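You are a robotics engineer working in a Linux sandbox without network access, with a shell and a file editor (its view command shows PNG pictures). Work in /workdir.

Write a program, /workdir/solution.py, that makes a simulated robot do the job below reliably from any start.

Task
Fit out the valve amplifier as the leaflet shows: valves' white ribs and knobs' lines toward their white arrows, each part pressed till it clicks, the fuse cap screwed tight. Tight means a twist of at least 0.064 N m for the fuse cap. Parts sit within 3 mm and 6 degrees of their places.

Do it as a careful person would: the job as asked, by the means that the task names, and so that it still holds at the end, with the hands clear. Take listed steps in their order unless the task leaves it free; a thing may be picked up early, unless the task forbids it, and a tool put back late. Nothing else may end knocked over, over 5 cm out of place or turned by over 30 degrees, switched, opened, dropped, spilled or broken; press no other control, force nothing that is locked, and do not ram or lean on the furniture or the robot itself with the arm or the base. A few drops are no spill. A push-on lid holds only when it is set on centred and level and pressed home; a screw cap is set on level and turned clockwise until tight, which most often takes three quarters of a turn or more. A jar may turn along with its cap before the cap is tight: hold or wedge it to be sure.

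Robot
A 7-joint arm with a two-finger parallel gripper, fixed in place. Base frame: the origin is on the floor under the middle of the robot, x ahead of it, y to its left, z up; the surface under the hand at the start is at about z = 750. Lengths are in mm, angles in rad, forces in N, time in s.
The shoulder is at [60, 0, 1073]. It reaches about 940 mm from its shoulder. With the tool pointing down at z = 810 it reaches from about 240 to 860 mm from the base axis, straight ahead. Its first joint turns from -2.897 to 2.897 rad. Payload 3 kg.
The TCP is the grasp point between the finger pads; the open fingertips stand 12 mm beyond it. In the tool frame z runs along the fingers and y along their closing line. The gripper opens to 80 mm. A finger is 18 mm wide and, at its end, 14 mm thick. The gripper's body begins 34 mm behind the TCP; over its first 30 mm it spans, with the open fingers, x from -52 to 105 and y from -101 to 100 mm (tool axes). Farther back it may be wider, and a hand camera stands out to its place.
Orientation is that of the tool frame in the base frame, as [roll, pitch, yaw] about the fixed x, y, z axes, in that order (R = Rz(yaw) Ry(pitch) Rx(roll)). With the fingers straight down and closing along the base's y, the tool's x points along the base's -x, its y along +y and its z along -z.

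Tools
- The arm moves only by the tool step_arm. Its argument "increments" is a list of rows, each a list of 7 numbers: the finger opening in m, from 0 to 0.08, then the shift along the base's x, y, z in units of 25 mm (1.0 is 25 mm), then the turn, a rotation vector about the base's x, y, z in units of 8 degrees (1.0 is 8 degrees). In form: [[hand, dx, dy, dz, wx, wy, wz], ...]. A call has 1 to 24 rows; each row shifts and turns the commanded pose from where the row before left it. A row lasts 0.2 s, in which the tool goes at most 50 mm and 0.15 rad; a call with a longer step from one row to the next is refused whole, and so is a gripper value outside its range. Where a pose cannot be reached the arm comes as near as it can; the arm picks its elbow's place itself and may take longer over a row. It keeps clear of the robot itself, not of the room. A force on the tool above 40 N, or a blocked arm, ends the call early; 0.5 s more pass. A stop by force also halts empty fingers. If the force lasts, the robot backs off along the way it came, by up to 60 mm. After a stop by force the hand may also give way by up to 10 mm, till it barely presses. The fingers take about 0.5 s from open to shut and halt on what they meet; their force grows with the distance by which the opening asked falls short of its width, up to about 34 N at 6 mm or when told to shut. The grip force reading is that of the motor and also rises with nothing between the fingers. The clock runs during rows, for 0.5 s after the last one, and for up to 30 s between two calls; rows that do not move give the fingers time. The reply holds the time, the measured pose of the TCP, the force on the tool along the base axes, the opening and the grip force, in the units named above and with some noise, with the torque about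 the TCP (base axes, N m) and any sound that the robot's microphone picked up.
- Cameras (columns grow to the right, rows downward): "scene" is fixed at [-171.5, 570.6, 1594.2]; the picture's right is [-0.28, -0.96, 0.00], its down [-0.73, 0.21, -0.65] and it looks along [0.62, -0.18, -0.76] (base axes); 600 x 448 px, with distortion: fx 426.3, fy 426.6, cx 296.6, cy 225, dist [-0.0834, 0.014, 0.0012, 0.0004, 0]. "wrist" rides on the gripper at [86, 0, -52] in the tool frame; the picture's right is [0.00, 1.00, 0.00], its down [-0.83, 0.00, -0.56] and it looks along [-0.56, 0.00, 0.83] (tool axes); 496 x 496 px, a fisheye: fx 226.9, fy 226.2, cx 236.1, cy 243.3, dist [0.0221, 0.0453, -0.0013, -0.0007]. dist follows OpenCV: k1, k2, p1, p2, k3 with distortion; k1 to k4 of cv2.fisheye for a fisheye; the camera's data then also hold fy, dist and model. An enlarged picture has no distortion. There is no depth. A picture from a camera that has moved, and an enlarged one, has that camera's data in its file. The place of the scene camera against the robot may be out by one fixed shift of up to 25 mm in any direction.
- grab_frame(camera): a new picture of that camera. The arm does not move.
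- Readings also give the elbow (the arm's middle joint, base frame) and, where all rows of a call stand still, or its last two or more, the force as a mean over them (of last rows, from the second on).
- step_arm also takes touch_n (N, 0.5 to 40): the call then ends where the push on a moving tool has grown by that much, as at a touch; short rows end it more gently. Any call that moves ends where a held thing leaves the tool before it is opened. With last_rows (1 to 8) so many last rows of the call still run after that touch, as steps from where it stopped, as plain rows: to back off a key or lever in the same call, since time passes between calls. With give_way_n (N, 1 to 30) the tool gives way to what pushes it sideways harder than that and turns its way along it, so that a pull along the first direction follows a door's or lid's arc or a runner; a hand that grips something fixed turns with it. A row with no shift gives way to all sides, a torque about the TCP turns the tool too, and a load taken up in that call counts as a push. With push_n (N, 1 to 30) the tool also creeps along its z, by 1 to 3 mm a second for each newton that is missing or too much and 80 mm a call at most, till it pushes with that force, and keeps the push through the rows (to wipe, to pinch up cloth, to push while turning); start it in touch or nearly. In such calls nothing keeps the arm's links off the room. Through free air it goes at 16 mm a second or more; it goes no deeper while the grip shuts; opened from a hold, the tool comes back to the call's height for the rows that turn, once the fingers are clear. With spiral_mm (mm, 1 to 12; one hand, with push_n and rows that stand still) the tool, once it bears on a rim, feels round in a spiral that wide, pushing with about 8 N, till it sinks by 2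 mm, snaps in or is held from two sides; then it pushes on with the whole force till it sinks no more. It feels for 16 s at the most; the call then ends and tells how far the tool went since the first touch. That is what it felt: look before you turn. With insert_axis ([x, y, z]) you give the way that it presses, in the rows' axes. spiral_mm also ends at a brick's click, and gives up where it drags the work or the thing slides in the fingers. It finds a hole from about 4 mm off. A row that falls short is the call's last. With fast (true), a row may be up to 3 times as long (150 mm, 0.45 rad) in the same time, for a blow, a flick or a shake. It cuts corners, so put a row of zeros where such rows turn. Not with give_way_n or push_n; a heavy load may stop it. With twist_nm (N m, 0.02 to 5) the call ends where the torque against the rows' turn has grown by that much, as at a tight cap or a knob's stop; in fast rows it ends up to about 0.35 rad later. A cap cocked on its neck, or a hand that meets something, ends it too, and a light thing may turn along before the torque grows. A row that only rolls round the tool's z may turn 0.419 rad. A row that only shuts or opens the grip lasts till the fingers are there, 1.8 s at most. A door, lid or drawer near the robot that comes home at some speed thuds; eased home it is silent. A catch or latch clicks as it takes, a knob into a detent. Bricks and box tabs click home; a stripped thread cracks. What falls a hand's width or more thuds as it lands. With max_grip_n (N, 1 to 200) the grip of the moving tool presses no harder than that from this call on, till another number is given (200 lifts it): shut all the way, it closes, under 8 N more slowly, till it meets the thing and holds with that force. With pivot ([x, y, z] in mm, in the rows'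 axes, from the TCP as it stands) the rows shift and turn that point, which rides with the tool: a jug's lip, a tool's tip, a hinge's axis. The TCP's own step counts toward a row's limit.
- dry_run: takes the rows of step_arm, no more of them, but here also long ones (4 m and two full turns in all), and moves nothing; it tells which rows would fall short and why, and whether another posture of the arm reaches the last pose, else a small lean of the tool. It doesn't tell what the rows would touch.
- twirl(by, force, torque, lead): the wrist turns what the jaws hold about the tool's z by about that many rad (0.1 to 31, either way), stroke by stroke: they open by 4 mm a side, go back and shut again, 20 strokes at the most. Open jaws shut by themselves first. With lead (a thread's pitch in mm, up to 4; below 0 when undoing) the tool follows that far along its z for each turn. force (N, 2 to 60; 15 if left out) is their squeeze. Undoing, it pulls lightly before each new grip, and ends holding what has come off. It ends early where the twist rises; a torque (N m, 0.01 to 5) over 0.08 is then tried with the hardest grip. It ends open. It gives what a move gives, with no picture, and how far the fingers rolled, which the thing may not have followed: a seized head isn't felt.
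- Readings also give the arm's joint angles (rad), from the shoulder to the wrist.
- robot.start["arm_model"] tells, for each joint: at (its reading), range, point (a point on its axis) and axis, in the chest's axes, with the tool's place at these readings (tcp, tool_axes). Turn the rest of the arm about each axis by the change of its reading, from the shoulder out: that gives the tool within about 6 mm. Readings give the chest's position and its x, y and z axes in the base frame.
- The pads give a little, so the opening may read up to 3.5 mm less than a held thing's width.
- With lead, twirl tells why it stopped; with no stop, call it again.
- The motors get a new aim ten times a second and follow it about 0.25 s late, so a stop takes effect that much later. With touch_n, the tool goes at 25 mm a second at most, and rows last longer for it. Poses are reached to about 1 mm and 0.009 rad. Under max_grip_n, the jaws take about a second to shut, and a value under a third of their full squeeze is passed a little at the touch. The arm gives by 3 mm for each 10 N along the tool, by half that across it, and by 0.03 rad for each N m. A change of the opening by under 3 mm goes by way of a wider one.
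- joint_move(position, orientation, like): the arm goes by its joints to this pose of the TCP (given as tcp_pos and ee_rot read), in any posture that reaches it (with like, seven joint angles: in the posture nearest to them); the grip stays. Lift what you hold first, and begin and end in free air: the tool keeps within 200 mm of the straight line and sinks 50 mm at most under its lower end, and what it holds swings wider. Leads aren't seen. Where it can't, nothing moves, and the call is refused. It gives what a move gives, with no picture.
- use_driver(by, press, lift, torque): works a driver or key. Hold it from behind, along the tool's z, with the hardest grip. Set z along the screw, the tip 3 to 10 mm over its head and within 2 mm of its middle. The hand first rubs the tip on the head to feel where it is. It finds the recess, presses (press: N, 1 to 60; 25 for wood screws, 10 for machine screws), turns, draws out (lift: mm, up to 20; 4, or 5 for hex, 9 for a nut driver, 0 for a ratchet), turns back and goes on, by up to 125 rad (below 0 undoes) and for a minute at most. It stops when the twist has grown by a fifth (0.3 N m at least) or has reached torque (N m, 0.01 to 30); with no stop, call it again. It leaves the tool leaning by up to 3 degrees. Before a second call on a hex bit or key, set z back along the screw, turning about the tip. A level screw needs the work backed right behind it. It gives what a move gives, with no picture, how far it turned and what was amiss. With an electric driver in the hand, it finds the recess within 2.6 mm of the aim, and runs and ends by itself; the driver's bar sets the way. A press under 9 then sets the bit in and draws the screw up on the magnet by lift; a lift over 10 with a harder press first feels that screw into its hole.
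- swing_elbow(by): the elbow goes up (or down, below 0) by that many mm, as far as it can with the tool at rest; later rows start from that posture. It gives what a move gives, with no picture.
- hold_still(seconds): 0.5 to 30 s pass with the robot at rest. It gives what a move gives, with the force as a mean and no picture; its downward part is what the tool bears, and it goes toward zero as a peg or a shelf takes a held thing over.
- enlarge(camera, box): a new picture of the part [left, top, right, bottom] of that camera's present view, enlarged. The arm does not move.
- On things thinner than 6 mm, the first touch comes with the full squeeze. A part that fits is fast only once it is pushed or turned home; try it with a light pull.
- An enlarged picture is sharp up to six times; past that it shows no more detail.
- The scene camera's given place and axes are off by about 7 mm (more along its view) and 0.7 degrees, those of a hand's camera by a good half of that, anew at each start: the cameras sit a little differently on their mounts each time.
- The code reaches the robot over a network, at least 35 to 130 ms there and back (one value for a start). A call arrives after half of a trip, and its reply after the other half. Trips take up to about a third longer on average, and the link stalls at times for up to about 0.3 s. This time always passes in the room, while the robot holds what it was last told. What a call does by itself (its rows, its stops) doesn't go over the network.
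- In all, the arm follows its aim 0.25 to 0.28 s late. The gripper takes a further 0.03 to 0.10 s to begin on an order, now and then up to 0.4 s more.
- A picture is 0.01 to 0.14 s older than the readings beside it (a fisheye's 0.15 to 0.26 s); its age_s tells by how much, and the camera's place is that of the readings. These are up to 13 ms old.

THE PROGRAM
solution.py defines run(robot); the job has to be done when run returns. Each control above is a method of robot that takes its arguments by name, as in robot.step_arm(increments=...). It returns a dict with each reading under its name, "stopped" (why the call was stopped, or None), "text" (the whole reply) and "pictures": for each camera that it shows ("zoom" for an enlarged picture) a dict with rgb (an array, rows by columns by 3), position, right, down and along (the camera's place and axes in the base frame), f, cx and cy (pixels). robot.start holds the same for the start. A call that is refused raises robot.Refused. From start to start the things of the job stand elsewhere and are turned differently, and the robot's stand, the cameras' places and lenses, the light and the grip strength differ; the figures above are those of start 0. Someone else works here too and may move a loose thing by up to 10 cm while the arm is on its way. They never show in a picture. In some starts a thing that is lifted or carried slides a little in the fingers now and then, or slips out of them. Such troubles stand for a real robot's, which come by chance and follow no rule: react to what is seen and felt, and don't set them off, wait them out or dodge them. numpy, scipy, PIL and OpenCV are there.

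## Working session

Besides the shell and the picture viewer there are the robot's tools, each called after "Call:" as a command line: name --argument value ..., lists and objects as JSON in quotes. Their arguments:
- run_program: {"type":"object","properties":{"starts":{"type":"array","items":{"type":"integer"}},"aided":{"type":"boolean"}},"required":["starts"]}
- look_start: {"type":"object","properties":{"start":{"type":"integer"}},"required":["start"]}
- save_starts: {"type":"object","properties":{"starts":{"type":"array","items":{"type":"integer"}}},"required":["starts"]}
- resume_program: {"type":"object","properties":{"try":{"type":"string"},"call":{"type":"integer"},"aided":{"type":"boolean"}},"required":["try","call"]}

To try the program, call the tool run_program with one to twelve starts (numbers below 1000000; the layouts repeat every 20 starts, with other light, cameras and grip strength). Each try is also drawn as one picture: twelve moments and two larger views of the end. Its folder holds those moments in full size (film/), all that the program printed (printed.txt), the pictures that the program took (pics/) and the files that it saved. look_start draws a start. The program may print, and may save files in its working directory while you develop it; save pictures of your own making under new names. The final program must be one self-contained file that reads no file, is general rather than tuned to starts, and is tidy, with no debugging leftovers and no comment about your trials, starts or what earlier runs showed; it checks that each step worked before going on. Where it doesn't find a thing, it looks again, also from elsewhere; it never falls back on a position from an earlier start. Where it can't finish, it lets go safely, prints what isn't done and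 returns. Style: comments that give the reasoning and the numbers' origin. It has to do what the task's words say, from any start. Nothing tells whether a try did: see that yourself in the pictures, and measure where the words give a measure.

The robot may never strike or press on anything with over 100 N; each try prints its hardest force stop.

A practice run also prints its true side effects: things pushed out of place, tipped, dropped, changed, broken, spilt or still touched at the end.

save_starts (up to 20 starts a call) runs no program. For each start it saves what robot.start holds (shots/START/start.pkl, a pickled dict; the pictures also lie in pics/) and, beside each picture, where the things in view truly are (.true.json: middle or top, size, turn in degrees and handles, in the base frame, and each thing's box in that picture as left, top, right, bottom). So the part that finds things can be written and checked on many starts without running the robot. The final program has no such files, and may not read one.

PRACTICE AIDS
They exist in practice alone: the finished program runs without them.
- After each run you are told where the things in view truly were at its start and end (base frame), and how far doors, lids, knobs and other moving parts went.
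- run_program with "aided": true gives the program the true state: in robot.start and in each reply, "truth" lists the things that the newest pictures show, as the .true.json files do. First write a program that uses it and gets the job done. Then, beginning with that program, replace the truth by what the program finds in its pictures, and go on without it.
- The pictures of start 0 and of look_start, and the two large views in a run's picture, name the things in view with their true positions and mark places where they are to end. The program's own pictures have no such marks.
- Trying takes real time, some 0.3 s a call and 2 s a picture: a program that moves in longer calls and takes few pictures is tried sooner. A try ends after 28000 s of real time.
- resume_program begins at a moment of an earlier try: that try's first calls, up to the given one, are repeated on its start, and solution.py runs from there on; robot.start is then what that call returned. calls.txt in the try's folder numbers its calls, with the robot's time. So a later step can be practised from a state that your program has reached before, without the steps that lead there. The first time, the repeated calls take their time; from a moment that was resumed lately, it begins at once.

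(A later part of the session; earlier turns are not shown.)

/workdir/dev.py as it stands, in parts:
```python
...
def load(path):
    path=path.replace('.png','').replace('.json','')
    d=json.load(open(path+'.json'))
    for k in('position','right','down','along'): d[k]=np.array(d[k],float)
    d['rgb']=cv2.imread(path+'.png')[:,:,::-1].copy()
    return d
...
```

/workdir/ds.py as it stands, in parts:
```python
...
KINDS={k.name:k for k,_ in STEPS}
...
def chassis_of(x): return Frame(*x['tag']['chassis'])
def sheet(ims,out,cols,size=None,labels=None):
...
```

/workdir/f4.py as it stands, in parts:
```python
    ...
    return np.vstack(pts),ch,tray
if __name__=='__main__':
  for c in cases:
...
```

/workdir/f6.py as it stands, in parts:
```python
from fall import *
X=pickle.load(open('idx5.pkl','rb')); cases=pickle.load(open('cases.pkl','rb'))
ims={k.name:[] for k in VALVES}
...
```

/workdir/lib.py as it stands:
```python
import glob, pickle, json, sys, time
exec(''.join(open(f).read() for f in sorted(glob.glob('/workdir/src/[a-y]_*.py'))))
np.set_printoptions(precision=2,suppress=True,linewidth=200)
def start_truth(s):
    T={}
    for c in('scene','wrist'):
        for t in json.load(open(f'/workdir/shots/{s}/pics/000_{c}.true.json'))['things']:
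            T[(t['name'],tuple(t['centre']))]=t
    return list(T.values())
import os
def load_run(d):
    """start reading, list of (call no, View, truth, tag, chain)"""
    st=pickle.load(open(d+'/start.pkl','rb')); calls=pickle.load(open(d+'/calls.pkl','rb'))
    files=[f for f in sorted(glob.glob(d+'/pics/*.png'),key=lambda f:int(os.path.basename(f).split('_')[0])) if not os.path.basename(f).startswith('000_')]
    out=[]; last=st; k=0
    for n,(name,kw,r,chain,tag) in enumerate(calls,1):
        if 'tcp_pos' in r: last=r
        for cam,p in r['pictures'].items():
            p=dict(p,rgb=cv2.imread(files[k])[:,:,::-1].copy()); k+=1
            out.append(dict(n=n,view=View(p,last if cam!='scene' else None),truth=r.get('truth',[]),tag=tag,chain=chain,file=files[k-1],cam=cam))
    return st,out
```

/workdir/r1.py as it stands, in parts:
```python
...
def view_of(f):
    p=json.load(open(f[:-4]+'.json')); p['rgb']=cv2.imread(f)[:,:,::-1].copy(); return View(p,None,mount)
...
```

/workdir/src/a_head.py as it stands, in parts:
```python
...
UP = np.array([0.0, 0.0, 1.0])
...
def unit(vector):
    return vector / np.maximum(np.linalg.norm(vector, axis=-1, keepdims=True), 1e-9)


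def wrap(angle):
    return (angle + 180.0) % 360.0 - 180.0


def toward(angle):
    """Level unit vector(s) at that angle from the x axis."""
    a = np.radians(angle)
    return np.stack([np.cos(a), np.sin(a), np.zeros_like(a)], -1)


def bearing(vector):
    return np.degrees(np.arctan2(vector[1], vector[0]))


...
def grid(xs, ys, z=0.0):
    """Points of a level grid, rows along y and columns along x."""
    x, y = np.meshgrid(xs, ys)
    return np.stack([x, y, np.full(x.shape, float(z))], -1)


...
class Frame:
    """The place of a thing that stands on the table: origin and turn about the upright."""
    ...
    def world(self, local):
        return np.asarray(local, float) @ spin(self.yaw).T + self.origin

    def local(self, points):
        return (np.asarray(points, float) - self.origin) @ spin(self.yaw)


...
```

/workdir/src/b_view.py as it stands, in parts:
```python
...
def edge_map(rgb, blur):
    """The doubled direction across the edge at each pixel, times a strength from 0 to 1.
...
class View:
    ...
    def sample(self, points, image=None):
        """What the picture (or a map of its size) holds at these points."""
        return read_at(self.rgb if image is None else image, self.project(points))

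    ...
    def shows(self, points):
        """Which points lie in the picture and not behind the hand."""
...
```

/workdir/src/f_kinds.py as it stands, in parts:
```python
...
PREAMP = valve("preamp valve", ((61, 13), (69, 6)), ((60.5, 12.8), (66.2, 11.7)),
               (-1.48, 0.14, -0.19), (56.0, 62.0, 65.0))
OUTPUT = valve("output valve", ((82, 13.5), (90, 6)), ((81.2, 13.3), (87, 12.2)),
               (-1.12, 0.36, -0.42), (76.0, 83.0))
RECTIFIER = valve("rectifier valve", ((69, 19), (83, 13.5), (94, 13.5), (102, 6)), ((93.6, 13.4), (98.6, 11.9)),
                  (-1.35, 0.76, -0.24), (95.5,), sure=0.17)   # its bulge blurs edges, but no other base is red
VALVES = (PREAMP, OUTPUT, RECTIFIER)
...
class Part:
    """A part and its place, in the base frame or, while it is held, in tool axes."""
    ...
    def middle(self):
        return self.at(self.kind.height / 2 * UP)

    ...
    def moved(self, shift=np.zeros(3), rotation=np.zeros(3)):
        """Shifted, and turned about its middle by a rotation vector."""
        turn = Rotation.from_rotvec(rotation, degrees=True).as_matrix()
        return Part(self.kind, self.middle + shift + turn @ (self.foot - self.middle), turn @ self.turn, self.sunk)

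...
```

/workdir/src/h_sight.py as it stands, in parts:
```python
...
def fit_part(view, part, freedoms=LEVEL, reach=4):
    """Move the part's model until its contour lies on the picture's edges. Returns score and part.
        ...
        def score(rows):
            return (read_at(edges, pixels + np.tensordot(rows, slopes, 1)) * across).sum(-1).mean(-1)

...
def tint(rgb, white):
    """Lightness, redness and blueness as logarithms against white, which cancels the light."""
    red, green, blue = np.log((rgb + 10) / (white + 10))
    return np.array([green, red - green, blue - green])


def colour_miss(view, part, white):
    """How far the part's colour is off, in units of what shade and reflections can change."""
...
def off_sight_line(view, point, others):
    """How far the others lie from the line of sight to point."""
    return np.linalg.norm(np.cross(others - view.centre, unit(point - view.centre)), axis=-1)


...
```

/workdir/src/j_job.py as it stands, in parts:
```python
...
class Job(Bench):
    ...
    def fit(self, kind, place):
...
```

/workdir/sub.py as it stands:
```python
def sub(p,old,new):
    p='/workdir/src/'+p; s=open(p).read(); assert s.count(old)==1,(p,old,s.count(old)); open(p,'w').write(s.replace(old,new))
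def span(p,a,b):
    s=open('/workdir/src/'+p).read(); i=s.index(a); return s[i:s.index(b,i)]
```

View /workdir/pics/f6.png

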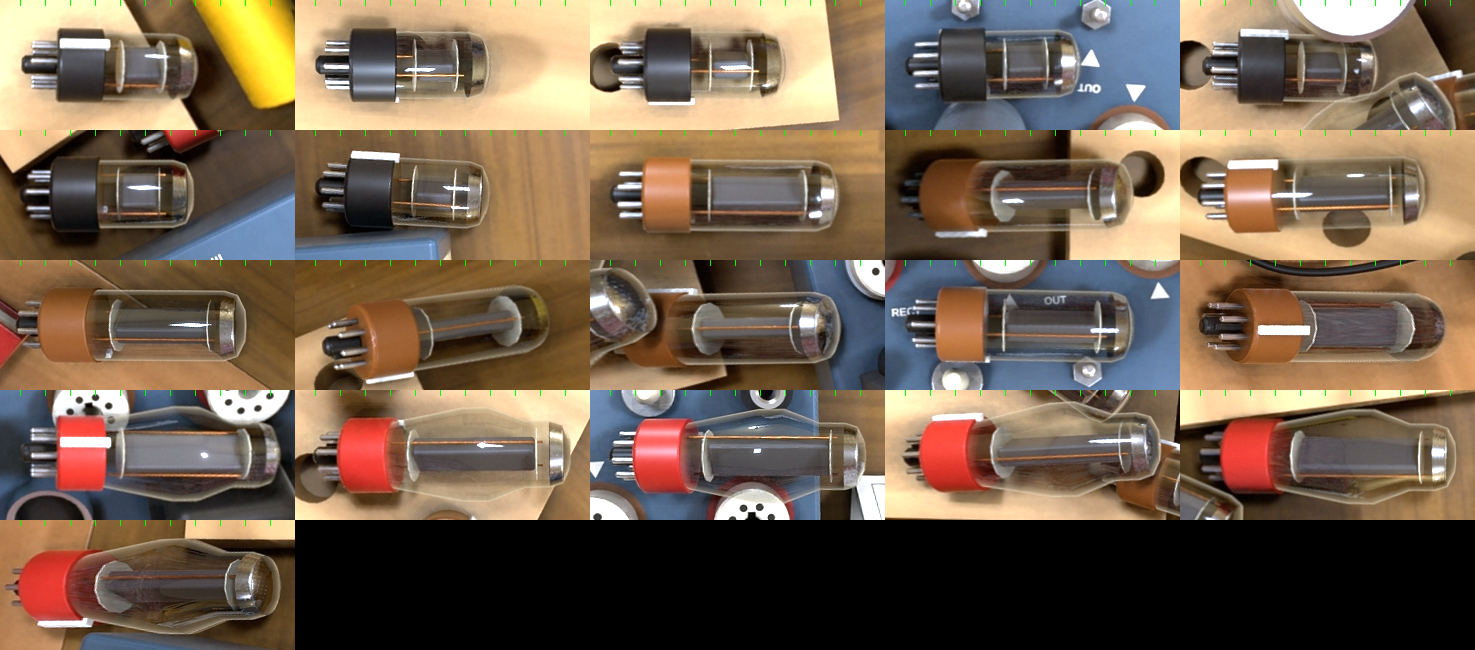

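```bash
cd /workdir; cat > f7.py <<'E'
from fall import *
X=pickle.load(open('idx5.pkl','rb')); cases=pickle.load(open('cases.pkl','rb'))
def feats(view,spot,half,white,angle,kinds):
    span=np.arange(-half,half,1.0)
    points=Frame(spot,angle).world(grid(span,span))
    top=view.sample(points)
    tints=np.moveaxis(tint(np.moveaxis(cv2.medianBlur(top,5),-1,0),white[:,None,None]),0,-1).astype(np.float32)
    e=edge_map(top,1.0)[...,0]
    cross=ndimage.maximum_filter1d(cv2.blur(e,(1,17)),5,axis=1)
    along=ndimage.maximum_filter1d(cv2.blur(-e,(15,1)),5,axis=0)
    def at(im,h,y=0): return np.roll(im,(-int(y),-int(round(h-23))),(0,1))
    out={}
    for k in kinds:
        H=k.height
        base=cv2.blur(tints,(9,15)); an=at(cv2.blur(tints,(int(H-60),7)),(H+26)/2)
        gl=[np.mean([at(along,h,s*round(np.interp(h,*np.transpose(k.outline)))) for h in np.arange(42,H-14,12)],0) for s in(-1,1)]
        F=[*np.moveaxis(base-np.array(k.colour,np.float32),-1,0),*np.moveaxis(an,-1,0),at(cv2.blur(-e,(9,19)),8),at(cross,14.5),at(cross,32),at(cross,39.5),at(cross,H-14),at(cross,H-1),
           at(along,23,15),at(along,23,-15),*gl, cv2.blur(np.abs(e),(11,19))]
        out[k.name]=np.stack(F,-1)
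    return points,out
if __name__=='__main__':
  rng=np.random.default_rng(0); POS=[];NEG={k.name:[] for k in VALVES}
  for x in X:
    if x['what']!='search': continue
    v=view_of(x); spot=np.r_[x['tag']['spot'][:2],778.]; white=x['tag']['white']
    for c in cases:
        k=KINDS[c['kind']]; p=Part(k,c['foot'],c['turn'])
        if c['run']!=x['run'] or k not in VALVES or abs(c['turn'][2,2])>.9 or not v.shows(np.array([p.foot,p.top])).all() or np.abs(p.middle-spot)[:2].max()>130: continue
        def drop(q): return v.centre+(q-v.centre)*(778-v.centre[2])/(q[2]-v.centre[2])
        b=drop(p.at(23*UP)); t=drop(p.top)
        pts,F=feats(v,b,100,white,bearing(t-b),[k]); f=F[k.name][100,100]
        POS.append((k.name,f)); print(x['run'][-3:],x['n'],k.name[:4],int(p.middle[2]),'%.2f'%(np.linalg.norm(t-b)/(k.height-23)),f.round(2))
E
python3 f7.py | sort -k3,3
```

```text
400 188 outp 764 0.95 [ 0.37  0.01  0.11 -0.91  0.01  0.05  0.27  0.43  0.75  0.69  0.35  0.59  0.42  0.55  0.65  0.59  0.26]
400 191 outp 764 0.95 [ 0.15  0.01  0.11 -1.07  0.07  0.01  0.45  0.35  0.61  0.04  0.37  0.12  0.35  0.35  0.76  0.47  0.38]
403 185 outp 776 0.78 [-0.14 -0.05  0.04 -1.02  0.07 -0.07 -0.14  0.09  0.12 -0.02  0.27  0.11  0.57  0.73  0.49  0.53  0.36]
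403 185 outp 785 1.03 [ 0.37 -0.04  0.18 -0.97  0.08 -0.02  0.21 -0.37  0.    0.09  0.38  0.34  0.79  0.33  0.49  0.49  0.42]
403 189 outp 785 1.03 [ 0.34 -0.03  0.15 -1.    0.07 -0.01  0.24 -0.27  0.1   0.31  0.2   0.37  0.79  0.5   0.59  0.46  0.45]
403 199 outp 776 1.16 [ 0.71 -0.33  0.43 -1.28  0.09 -0.01  0.19 -0.12  0.58  0.3  -0.36  0.53 -0.05  0.72  0.4   0.62  0.15]
406 174 outp 765 0.95 [ 0.12  0.01  0.1  -1.28  0.03 -0.02  0.11 -0.04  0.29  0.31  0.55  0.64  0.43  0.35  0.52  0.75  0.36]
411 172 outp 779 0.76 [-0.09  0.02  0.02 -1.12  0.1  -0.13 -0.05  0.15  0.17  0.33  0.27 -0.02  0.2   0.07  0.26  0.2   0.33]
412 238 outp 798 1.27 [-0.   -0.27  0.4  -0.93  0.06  0.02  0.29 -0.07  0.33  0.41 -0.55  0.4   0.46  0.38  0.63  0.63  0.31]
412 250 outp 798 0.72 [-0.07 -0.16  0.2  -1.05  0.09 -0.04 -0.09  0.71  0.12 -0.11  0.39  0.52  0.44  0.2   0.46  0.43  0.33]
419 201 outp 765 0.93 [-0.45  0.06 -0.02 -1.58  0.16 -0.01  0.24 -0.17 -0.37 -0.22  0.34  0.31  0.74  0.3   0.75  0.59  0.36]
403 185 prea 785 1.00 [ 0.12 -0.13  0.27 -1.    0.01  0.05  0.39  0.36 -0.06  0.49  0.33  0.53  0.6   0.65  0.7   0.29  0.42]
403 192 prea 785 0.98 [ 0.34 -0.13  0.23 -0.94  0.02  0.03  0.34 -0.26 -0.62  0.09 -0.03  0.35  0.74  0.77  0.42  0.59  0.5 ]
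406 171 prea 784 1.02 [ 0.31 -0.16  0.27 -1.02  0.03  0.01  0.5   0.11  0.28  0.31  0.52  0.53  0.77  0.76  0.6   0.63  0.47]
408 181 prea 785 1.02 [ 0.32 -0.16  0.27 -1.04  0.07 -0.01  0.41  0.33  0.22  0.26  0.08  0.58  0.56  0.79  0.4   0.64  0.46]
408 187 prea 785 1.02 [ 0.47 -0.16  0.27 -0.59  0.03  0.05  0.28  0.33  0.35  0.52 -0.11  0.53  0.84  0.86  0.61  0.45  0.43]
411 184 prea 818 1.16 [ 0.04 -0.14  0.25 -1.15  0.01  0.04  0.38 -0.09  0.38  0.65 -0.21  0.38  0.56  0.77  0.72  0.49  0.4 ]
412 238 prea 785 1.01 [-0.19 -0.11  0.24 -1.25  0.03  0.01  0.39 -0.05 -0.12  0.68 -0.13  0.29  0.71  0.62  0.66  0.66  0.24]
417 189 prea 764 0.95 [ 0.18 -0.14  0.26 -0.69 -0.04  0.12  0.26  0.1   0.16  0.59  0.65  0.73  0.65  0.5   0.77  0.71  0.56]
417 201 prea 764 0.97 [ 0.68 -0.12  0.23 -1.3   0.04  0.03  0.27 -0.26 -0.01  0.17  0.09 -0.09  0.76  0.16  0.04  0.74  0.33]
419 185 prea 765 0.96 [ 0.34 -0.15  0.27 -0.92  0.02  0.01  0.15  0.41  0.33  0.59  0.57  0.33  0.73  0.59  0.59  0.58  0.58]
401 141 rect 788 1.02 [-0.06  0.19  0.12 -0.97  0.09 -0.   -0.08 -0.2   0.58  0.25  0.24  0.57  0.67  0.27  0.34  0.5   0.27]
412 238 rect 794 1.10 [ 0.07  0.2   0.16 -1.08  0.06 -0.01  0.03  0.    0.24  0.45 -0.34  0.03  0.32  0.23  0.45  0.32  0.36]
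412 241 rect 794 1.13 [ 0.16  0.21  0.17 -1.09  0.08 -0.02  0.09  0.09  0.41  0.6  -0.25  0.39  0.4   0.34  0.59  0.42  0.34]
417 189 rect 768 0.97 [-0.07  0.27  0.16 -1.11  0.03  0.05  0.07  0.17  0.58  0.53  0.48  0.28  0.78  0.56  0.4   0.6   0.29]
419 189 rect 768 0.91 [-0.3   0.14  0.16 -1.35  0.12 -0.02 -0.07 -0.21  0.5  -0.07  0.49  0.59  0.53  0.71  0.55  0.62  0.27]
419 201 rect 768 0.94 [-0.18  0.19  0.17 -1.24  0.03  0.03  0.01 -0.15  0.49  0.04  0.37  0.04  0.48 -0.08  0.01  0.57  0.3 ]
```

```bash
cd /workdir; cat > f8.py <<'E'
from f7 import *
LY={'preamp valve':(-1.2,0,0.06),'output valve':(-0.95,0.36,-0.31),'rectifier valve':(-1.4,0.95,-0.08)}
OUT=[]
for x in X:
    if x['what']!='search': continue
    v=view_of(x); spot=np.r_[x['tag']['spot'][:2],778.]; white=x['tag']['white']
    best={k.name:[] for k in VALVES}
    for a in range(0,360,8):
        pts,F=feats(v,spot,170,white,a,VALVES)
        for k in VALVES:
            f=F[k.name]
            mb=np.abs((f[...,:3]+k.colour-LY[k.name])/(np.array([.6,.1,.1])+np.array([0,.15,.1])*LY[k.name][1])).max(-1)
            ma=np.abs((f[...,3:6]-[-1.05,.05,0])/[.6,.12,.12]).max(-1)
            s=f[...,12:16].mean(-1)+.5*f[...,6]-.2*np.maximum(mb,ma)**2
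            r,c=np.nonzero((s==ndimage.maximum_filter(s,9))&(s>0.1))
            for i,j in zip(r,c):
                b=pts[i,j]
                if v.shows(np.array([b-20*toward(a),b+(k.height-23)*toward(a)])).all() and max(abs(i-170),abs(j-170))<150: best[k.name].append((s[i,j],a,b,np.r_[f[i,j],mb[i,j],ma[i,j]]))
    for k in VALVES:
        true=[Part(k,c['foot'],c['turn']) for c in cases if c['run']==x['run'] and c['kind']==k.name]
        for s,a,b,f in best[k.name]:
            hit=[i for i,t in enumerate(true) if off_sight_line(v,b,t.at(23*UP))<14 and toward(a)@unit(t.turn[:,2]*[1,1,0])>.85]
            near=any(off_sight_line(v,b,t.middle)<50 for t in true)
            OUT.append(dict(run=x['run'],n=x['n'],kind=k.name,s=s,a=a,b=b,f=f,hit=hit,near=near))
pickle.dump(OUT,open('f8.pkl','wb'))
E
time python3 f8.py; cat > f9.py <<'E'
from fall import *
O=pickle.load(open('f8.pkl','rb')); X=pickle.load(open('idx5.pkl','rb'))
def rank(score,show=True):
  ims=[];lab=[]
  for run in sorted({o['run'] for o in O}):
    for k in VALVES:
        C=sorted([o for o in O if o['run']==run and o['kind']==k.name],key=lambda o:-score(o)); L=[]
        for o in C:
            if all(np.linalg.norm(o['b']-p['b'])>25 or (o['hit'] and not p['hit']) for p in L): L.append(o)
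            if len(L)>5: break
        print(run[-3:],k.name[:4],' '.join('%.2f%s'%(score(o),'H%d'%o['hit'][0] if o['hit'] else 'n' if o['near'] else '') for o in L))
        o=next((o for o in L if not o['hit']),None)
        if o and score(o)>.4:
            x=next(x for x in X if x['run']==run and x['n']==o['n'])
            ims.append(view_of(x).sample(Frame(o['b'],o['a']).world(grid(np.arange(-50,100,.7),np.arange(-50,50,.7))))); lab.append(run[-3:]+k.name[:4]+'%.2f'%score(o))
  sheet(ims,'pics/f9.png',6,None,lab)
if __name__=='__main__': rank(lambda o:o['s'])
E
python3 f9.py
```

```text
Shell command timed out.
Tool interaction exceeded 880.0 seconds.
```

View /workdir/pics/f9.png

```text
The path /workdir/pics/f9.png does not exist. Please provide a valid path.
```

```bash

```

```text
(no output)
```

```bash
cd /workdir; pkill -f f8.py; cat > f10.py <<'E'
from f7 import *
import cProfile
x=[x for x in X if x['what']=='search'][0]
v=view_of(x); spot=np.r_[x['tag']['spot'][:2],778.]; white=x['tag']['white']
cProfile.run('feats(v,spot,170,white,0,VALVES)',sort='tottime')
E
timeout 100 python3 f10.py | head -18; ls -la f8.pkl
```

```text
         1606 function calls in 0.078 seconds

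   Ordered by: internal time

   ncalls  tottime  percall  cumtime  percall filename:lineno(function)
        8    0.027    0.003    0.027    0.003 shape_base.py:380(stack)
        9    0.011    0.001    0.011    0.001 {method 'reduce' of 'numpy.ufunc' objects}
       14    0.008    0.001    0.008    0.001 {blur}
        1    0.004    0.004    0.004    0.004 <string>:190(project)
        1    0.003    0.003    0.076    0.076 f7.py:3(feats)
        1    0.003    0.003    0.003    0.003 <string>:60(world)
        1    0.002    0.002    0.002    0.002 {remap}
       45    0.002    0.000    0.003    0.000 numeric.py:1219(roll)
        2    0.002    0.001    0.002    0.001 {built-in method scipy.ndimage._nd_image.min_or_max_filter1d}
        1    0.002    0.002    0.002    0.002 {GaussianBlur}
        1    0.002    0.002    0.002    0.002 {medianBlur}
        1    0.002    0.002    0.016    0.016 <string>:162(edge_map)
        1    0.002    0.002    0.002    0.002 <string>:903(tint)Exception ignored on flushing sys.stdout:
BrokenPipeError: [Errno 32] Broken pipe
ls: cannot access 'f8.pkl': No such file or directory
```

```bash
cd /workdir; cat > f8.py <<'E'
from f7 import *
cv2.setNumThreads(1)
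LY={'preamp valve':(-1.2,0,0.06),'output valve':(-0.95,0.36,-0.31),'rectifier valve':(-1.4,0.95,-0.08)}
OUT=[]
for x in [x for x in X if x['what']=='search'][int(sys.argv[1])::2]:
    v=view_of(x); spot=np.r_[x['tag']['spot'][:2],778.]; white=x['tag']['white']
    best={k.name:[] for k in VALVES}
    for a in range(0,360,8):
        pts,F=feats(v,spot,170,white,a,VALVES)
        for k in VALVES:
            f=F[k.name][20:-20:2,20:-20:2]; P=pts[20:-20:2,20:-20:2]
            mb=np.abs((f[...,:3]+k.colour-LY[k.name])/(np.array([.6,.1,.1])+np.array([0,.15,.1])*LY[k.name][1])).max(-1)
            ma=np.abs((f[...,3:6]-[-1.05,.05,0])/[.6,.12,.12]).max(-1)
            s=f[...,12:16].mean(-1)+.5*f[...,6]-.2*np.maximum(mb,ma)**2
            r,c=np.nonzero((s==ndimage.maximum_filter(s,5))&(s>0.15))
            ok=v.shows(P[r,c]-20*toward(a))&v.shows(P[r,c]+(k.height-23)*toward(a)) if len(r) else []
            r,c=r[ok],c[ok]
            for n in np.argsort(-s[r,c])[:4]:
                i,j=r[n],c[n]; best[k.name].append((s[i,j],a,P[i,j].copy(),np.r_[f[i,j],mb[i,j],ma[i,j]]))
    for k in VALVES:
        true=[Part(k,c['foot'],c['turn']) for c in cases if c['run']==x['run'] and c['kind']==k.name]
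        for s,a,b,f in best[k.name]:
            hit=[i for i,t in enumerate(true) if off_sight_line(v,b,t.at(23*UP))<14 and toward(a)@unit(t.turn[:,2]*[1,1,0])>.85]
            near=any(off_sight_line(v,b,t.middle)<50 for t in true)
            OUT.append(dict(run=x['run'],n=x['n'],kind=k.name,s=s,a=a,b=b,f=f,hit=hit,near=near))
pickle.dump(OUT,open(f'f8_{sys.argv[1]}.pkl','wb'))
E
cat > f9.py <<'E'
from fall import *
O=pickle.load(open('f8_0.pkl','rb'))+pickle.load(open('f8_1.pkl','rb')); X=pickle.load(open('idx5.pkl','rb'))
def rank(score,show=True):
  ims=[];lab=[]
  for run in sorted({o['run'] for o in O}):
    for k in VALVES:
        C=sorted([o for o in O if o['run']==run and o['kind']==k.name],key=lambda o:-score(o)); L=[]
        for o in C:
            if all(np.linalg.norm(o['b']-p['b'])>25 or (o['hit'] and not p['hit']) for p in L): L.append(o)
            if len(L)>5: break
        print(run[-3:],k.name[:4],' '.join('%.2f%s'%(score(o),'H%d'%o['hit'][0] if o['hit'] else 'n' if o['near'] else '') for o in L))
        o=next((o for o in L if not o['hit']),None)
        if o and score(o)>.4:
            x=next(x for x in X if x['run']==run and x['n']==o['n'])
            ims.append(view_of(x).sample(Frame(o['b'],o['a']).world(grid(np.arange(-50,100,.7),np.arange(-50,50,.7))))); lab.append(run[-3:]+k.name[:4]+'%.2f'%score(o))
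  sheet(ims,'pics/f9.png',6,None,lab)
if __name__=='__main__': rank(lambda o:o['s'])
E
export OMP_NUM_THREADS=1 OPENBLAS_NUM_THREADS=1; time (timeout 500 python3 f8.py 0 & timeout 500 python3 f8.py 1; wait); timeout 60 python3 f9.py
```

```text
400 prea 0.72 0.65 0.65 0.63 0.62 0.60
400 outp 0.76H0 0.62 0.59 0.51 0.48 0.47
400 rect 0.55n 0.37n 0.30 0.27H0 0.19
401 prea 0.79 0.64 0.63 0.63 0.61 0.60
401 outp 0.63 0.49 0.44 0.38 0.37 0.35
401 rect 0.53H0 0.37 0.35
403 prea 0.81 0.80H0 0.65 0.65 0.65 0.64
403 outp 0.71H1 0.62 0.51H0 0.45 0.44 0.43
403 rect 
405 prea 0.73 0.68 0.64 0.64 0.63 0.60
405 outp 0.36 0.36 0.35 0.34 0.34 0.32
405 rect 0.15
406 prea 0.91H0 0.79 0.69 0.67 0.63 0.62
406 outp 0.59H0 0.43 0.39 0.34 0.31 0.31
406 rect 0.34H0 0.15
408 prea 0.83H0 0.66 0.65 0.63 0.63 0.61
408 outp 0.55 0.43 0.41 0.36 0.35 0.34
408 rect 0.42n 0.40H0 0.21H0
411 prea 0.86H0 0.80 0.65 0.63 0.62 0.61
411 outp 0.56 0.51 0.50 0.46 0.43 0.40
411 rect 0.69 0.48 0.35 0.34
412 prea 0.78H0 0.76 0.69 0.68 0.66n 0.65
412 outp 0.70n 0.65H0 0.56 0.49 0.47 0.47
412 rect 0.66H0 0.18 0.17
417 prea 0.83 0.72 0.71 0.67H0 0.64 0.64
417 outp 0.75H0 0.60H0 0.58 0.50 0.49 0.41
417 rect 0.80H0 0.20 0.20 0.15
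419 prea 0.83 0.71H0 0.67 0.65 0.65 0.62
419 outp 0.73H0 0.49 0.48 0.47 0.46 0.41
419 rect 0.52H0 0.17
real	1m31.638s
user	2m58.530s
sys	0m3.231s
```

View /workdir/pics/f9.png

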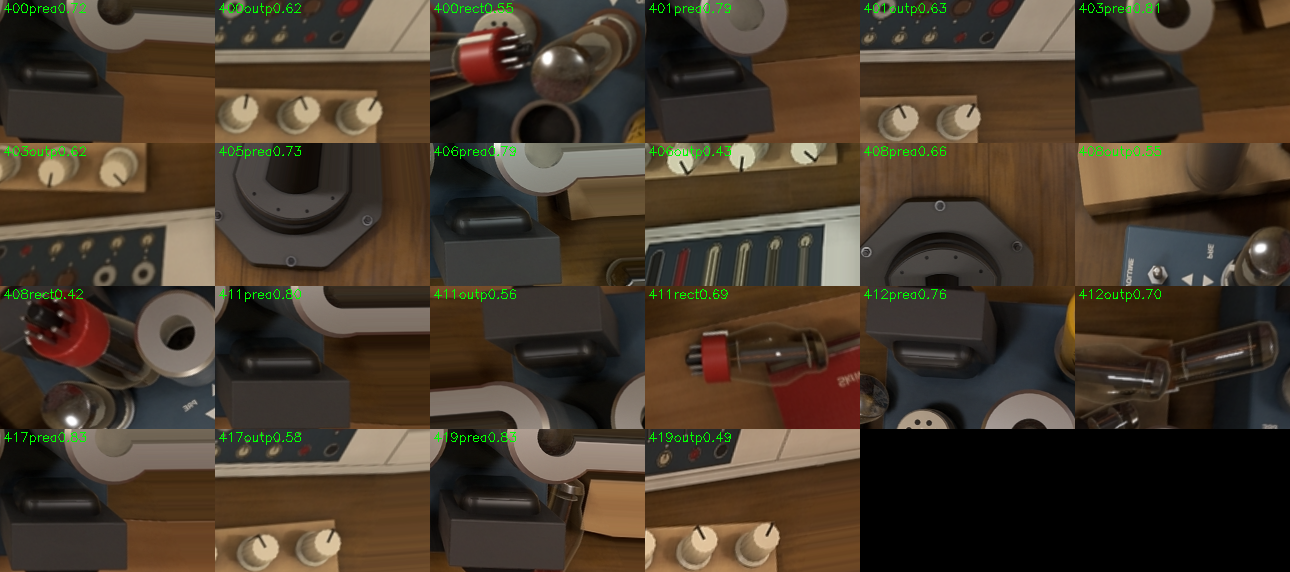

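```bash
cd /workdir; cat > src/h_tumbled.py <<'E'


# ---------------------------------------------------------------- seeing a valve on its side

BASE = 23.0    # the middle of a valve's base
# Lit from above instead of by the table, the bases have these tints, and the anode is grey.
LYING_TINTS = {PREAMP: (-1.2, 0.0, 0.06), OUTPUT: (-0.95, 0.36, -0.31), RECTIFIER: (-1.4, 0.95, -0.08)}
ANODE_TINT = (-1.05, 0.05, 0.0)


def lying_valves(view, kind, spot, half, white):
    """Level valves that may lie within half of spot and about as high, the likeliest first.

    The picture is turned to every direction and searched for the colours of base and anode,
    the four side lines and the stripes of the pins. A valve rates 0.5 to 0.9, and so does
    some clutter.
    """
    span, found = np.arange(-half - 30.0, half + 30.0), []
    glass = [(h, np.interp(h, *np.transpose(kind.outline))) for h in np.arange(42, kind.height - 14, 12)]
    colour = np.array(LYING_TINTS[kind])

    def at(image, height, side=0.0):
        return np.roll(image, (-round(side), round(BASE - height)), (0, 1))

    for angle in range(0, 360, 8):
        points = Frame(spot, angle).world(grid(span, span))
        top = view.sample(points)
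        tints, lengthwise = tint(cv2.medianBlur(top, 5), white), -edge_map(top, 1.0)[..., 0]
        base = (cv2.blur(tints, (9, 15)) - colour) / ([0.6, 0.1, 0.1] + colour[1] * np.array([0, 0.15, 0.1]))
        anode = (at(cv2.blur(tints, (int(kind.height) - 60, 7)), kind.height / 2 + 13) - ANODE_TINT) / [0.6, 0.12, 0.12]
        lines = ndimage.maximum_filter1d(cv2.blur(lengthwise, (15, 1)), 5, axis=0)
        sides = [np.mean([at(lines, h, sign * r) for h, r in rims], 0) for rims in ([(BASE, 15)], glass) for sign in (-1, 1)]
        rate = (np.mean(sides, 0) + 0.5 * at(cv2.blur(lengthwise, (9, 19)), 8)
                - 0.2 * np.maximum(base ** 2, anode ** 2).max(-1))
        peaks = (rate == ndimage.maximum_filter(rate, 15)) & (rate > 0.45) & (np.hypot(span, span[:, None]) < half)
        turn = Rotation.from_euler("ZY", [angle, 90], degrees=True).as_matrix()
        found += [(value, Part(kind, point - BASE * turn[:, 2], turn)) for value, point in zip(rate[peaks], points[peaks])]
    parts = []
    for _, part in sorted(found, key=lambda item: -item[0]):
        if view.shows(np.array([part.foot, part.top])).all() and all(
                np.linalg.norm(part.middle - other.middle) > 25 for other in parts):
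            parts.append(part)
    return parts


def fit_lying(above, aside, guess):
    """Rating and place of a fallen valve from two views: the first gives all but its distance and slope."""
    kind = guess.kind
    # From the side the bulge of the glass shows too.
    shape = replace(kind, rims=(*kind.rims[:2], *kind.outline[5:-2], *kind.rims[2:]), colour=LYING_TINTS[kind])
    sight = unit(guess.at(BASE * UP) - above.centre)
    side, none = unit(np.cross(sight, guess.turn[:, 2])), np.zeros(3)
    across = np.block([[side, none], [np.cross(side, sight), none], [none, 1.5 * sight]])
    beyond = np.block([[sight, none], [none, side]])
    fits = []
    for slope in range(-30, 31, 10):     # it may lean on the tray or the deck
        part = Part(shape, guess.foot, guess.turn).moved(rotation=slope * side)
        part = part.moved(guess.at(BASE * UP) - part.at(BASE * UP))
        for view, freedoms, reach in ((above, across, 3), (aside, beyond[:1], 45), (above, across, 2), (aside, beyond, 4)):
            _, part = fit_part(view, part, freedoms, reach)
        scores = [fit_part(view, part, across, 0)[0] for view in (above, aside)]
        fits.append((np.mean(scores) - 0.05 * colour_miss(above, part, WHITE[0]), scores, part))
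    rate, scores, part = max(fits, key=lambda fit: fit[0])
    return rate, scores, Part(kind, part.foot, part.turn)
WHITE=[None]
E
python3 - <<'E'
from sub import *
sub('h_sight.py','''    red, green, blue = np.log((rgb + 10) / (white + 10))
    return np.array([green, red - green, blue - green])
''','''    red, green, blue = np.moveaxis(np.log((rgb + 10) / (white + 10)), -1, 0)
    return np.stack([green, red - green, blue - green], -1)
''')
E
cat > f11.py <<'E'
from ds import *
X=pickle.load(open('idx5.pkl','rb')); cases=pickle.load(open('cases.pkl','rb'))
for c in cases:
    kind=KINDS[c['kind']]
    if kind not in VALVES or abs(c['turn'][2,2])>.9: continue
    p=Part(kind,c['foot'],c['turn']); white=WHITE[0]=c['x']['tag']['white']
    V=[view_of(x) for x in X if x['what']=='near' and x['run']==c['run'] and np.allclose(x['tag']['spot'],c['x']['tag']['spot'])]
    if len(V)<2: continue
    v=V[0]; t0=time.time()
    spot=v.centre+(p.middle-v.centre)*(778-v.centre[2])/(p.middle[2]-v.centre[2])
    G=lying_valves(v,kind,spot,55,white)
    print(c['run'][-3:],kind.name[:4],int(p.middle[2]),round(np.degrees(np.arcsin(p.turn[2,2]))),len(G),end=' ')
    for g in G[:2]:
        w=max(V[1:],key=lambda w:abs(np.cross(g.turn[:,2],unit(g.middle-v.centre))@unit(g.middle-w.centre)))
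        r,s,q=fit_lying(v,w,g)
        print('| %.2f'%r,np.round(s,2),'b%.2f'%abs(np.cross(g.turn[:,2],unit(g.middle-v.centre))@unit(g.middle-w.centre)),(q.middle-p.middle).round(1),'%.0f'%np.degrees(np.arcsin(q.turn[2,2])),'%.0f'%wrap(bearing(q.turn[:,2])-bearing(p.turn[:,2])),end=' ')
    print('%.1fs'%(time.time()-t0))
E
timeout 400 python3 f11.py
```

```text
400 rect 834 -5 1 | 0.13 [0.17 0.13] b0.20 [  9.8   7.6 -15.7] 21 13 1.0s
400 outp 764 -1 3 | 0.40 [0.38 0.45] b0.19 [ 1.5 -0.2 -0.1] -1 -1 | 0.14 [0.26 0.1 ] b0.25 [22.2 17.7  6.8] 30 11 1.3s
401 rect 788 5 1 | 0.25 [0.23 0.31] b0.44 [ 0.6  1.2 -0.2] 5 -0 1.1s
403 outp 776 25 1 | 0.38 [0.44 0.41] b0.20 [ 1.3 -0.1  0. ] 26 -6 0.9s
403 outp 785 -1 1 | 0.37 [0.36 0.42] b0.28 [ 0.9 -0.  -0.9] -2 -3 0.9s
403 prea 785 -4 1 | 0.37 [0.38 0.4 ] b0.39 [ 0.9 -0.1 -0.2] -5 -0 1.0s
406 rect 827 12 1 | 0.12 [0.2  0.09] b0.18 [  9.2   2.2 -44.6] 10 2 1.1s
406 prea 784 -2 1 | 0.38 [0.37 0.43] b0.18 [-0.4 -0.5  0.9] -3 -3 1.0s
408 prea 785 -3 1 | 0.38 [0.37 0.43] b0.31 [ 1.1  0.1 -1.4] -4 -2 1.0s
411 outp 779 -26 2 | 0.40 [0.4  0.48] b0.14 [ 0.3 -0.2 -1.6] -27 14 | 0.13 [0.16 0.2 ] b0.12 [-18.1  15.1  11.5] 28 -164 1.3s
411 prea 818 -3 1 | 0.38 [0.4  0.42] b0.19 [-0.1 -1.6  1.5] -4 -2 0.9s
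412 rect 794 21 1 | 0.29 [0.29 0.3 ] b0.22 [-0.3  0.5 -1.1] 22 8 1.0s
412 outp 798 32 3 | 0.40 [0.45 0.44] b0.25 [0.6 1.1 0.7] 33 5 | 0.19 [0.13 0.35] b0.25 [ 22.4 -18.2 -21.8] -30 -170 1.2s
412 prea 785 -3 1 | 0.21 [0.32 0.15] b0.35 [ 0.2  0.9 -1.5] -1 -1 1.0s
417 rect 768 5 1 | 0.34 [0.34 0.39] b0.45 [ 0.3  0.8 -1. ] 4 1 1.0s
417 outp 818 -1 1 | 0.39 [0.44 0.4 ] b0.21 [-0.5  1.2  1.4] -2 -1 0.9s
417 prea 764 -3 1 | 0.39 [0.44 0.43] b0.47 [ 0.8 -0.1  3.6] -9 -1 0.9s
419 rect 768 5 1 | 0.39 [0.43 0.41] b0.43 [-0.7 -1.3  0.3] 5 -2 1.0s
419 outp 765 -1 1 | 0.32 [0.36 0.35] b0.58 [-1.5 -0.6 -0.8] -2 -1 0.9s
419 prea 765 -3 1 | 0.33 [0.38 0.35] b0.47 [ 0.5  0.1 -1.3] -8 -3 1.0s
```

```bash
cd /workdir; cat > f12.py <<'E'
from ds import *
X=pickle.load(open('idx5.pkl','rb'))
print(Counter(t['name'] for x in X for t in x['truth']))
for x in X:
    for t in x['truth']:
        if t['name']=='valve stand': print(t); break
    else: continue
    break
ims=[]
for x in [x for x in X if x['what']=='search' and np.allclose(chassis_of(x).local(x['tag']['spot'])[:2],(310,-35))][:6]:
    ch=chassis_of(x); T=start_truth(int(x['run'][-3:])%20)
    pre=[np.array([*t['centre'][:2],750.]) for t in T if t['name']=='preamp valve']; mid=max(pre,key=lambda p:ch.local(p)[1])
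    tray=Frame(mid,[t for t in T if t['name']=='capacitor'][0]['yaw'])
    print(x['run'],ch.local(mid).round(),round(tray.yaw-ch.yaw),[(t['name'][:4],*tray.local(t['centre'])[:2].round().astype(int).tolist()) for t in T if t['name'] in KINDS and KINDS[t['name']].height>40])
    im=view_of(x).sample(tray.world(grid(np.arange(-150,150,.75),np.arange(150,-150,-.75),20)))*1.2
    for k in range(0,400,40): im[k,:8]=im[:8,k]=(0,255,0)
    ims.append(im)
sheet(ims,'pics/f12.png',3)
E
timeout 100 python3 f12.py
```

```text
Counter({'pointer knob': 576, 'output valve': 288, 'preamp valve': 288, 'valve shield': 288, 'capacitor': 288, 'amplifier chassis': 144, 'fuse': 144, 'rectifier valve': 144, 'lamp jewel': 144})
034_start400 [319. -98.   0.] 14 [('rect', 1, 65), ('outp', -63, 65), ('outp', 65, 63), ('prea', 0, 0), ('prea', 0, -63), ('valv', -64, 1), ('capa', -65, -62), ('valv', 64, 0), ('capa', 64, -63)]
034_start401 [328. -74.   0.] 20 [('rect', 1, 65), ('outp', -64, 65), ('outp', 65, 64), ('prea', 0, 0), ('prea', 0, -64), ('valv', -64, 1), ('capa', -64, -62), ('valv', 64, 0), ('capa', 63, -64)]
034_start403 [317. -65.   0.] -7 [('rect', 0, 64), ('outp', -64, 64), ('outp', 64, 65), ('prea', 0, 0), ('prea', 1, -64), ('valv', -64, 1), ('capa', -64, -64), ('valv', 64, 2), ('capa', 64, -63)]
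034_start405 [280. -85.   0.] -6 [('rect', 1, 64), ('outp', -63, 65), ('outp', 65, 63), ('prea', 0, 0), ('prea', 0, -64), ('valv', -63, 1), ('capa', -63, -63), ('valv', 64, 0), ('capa', 65, -64)]
034_start406 [286. -38.   0.] -4 [('rect', 1, 64), ('outp', -64, 64), ('outp', 66, 63), ('prea', 0, 0), ('prea', 0, -64), ('valv', -64, 1), ('capa', -64, -64), ('valv', 64, 0), ('capa', 65, -64)]
034_start408 [296. -52.   0.] -13 [('rect', 1, 65), ('outp', -63, 65), ('outp', 65, 64), ('prea', 0, 0), ('prea', 0, -64), ('valv', -63, 2), ('capa', -63, -63), ('valv', 65, 1), ('capa', 65, -64)]
```

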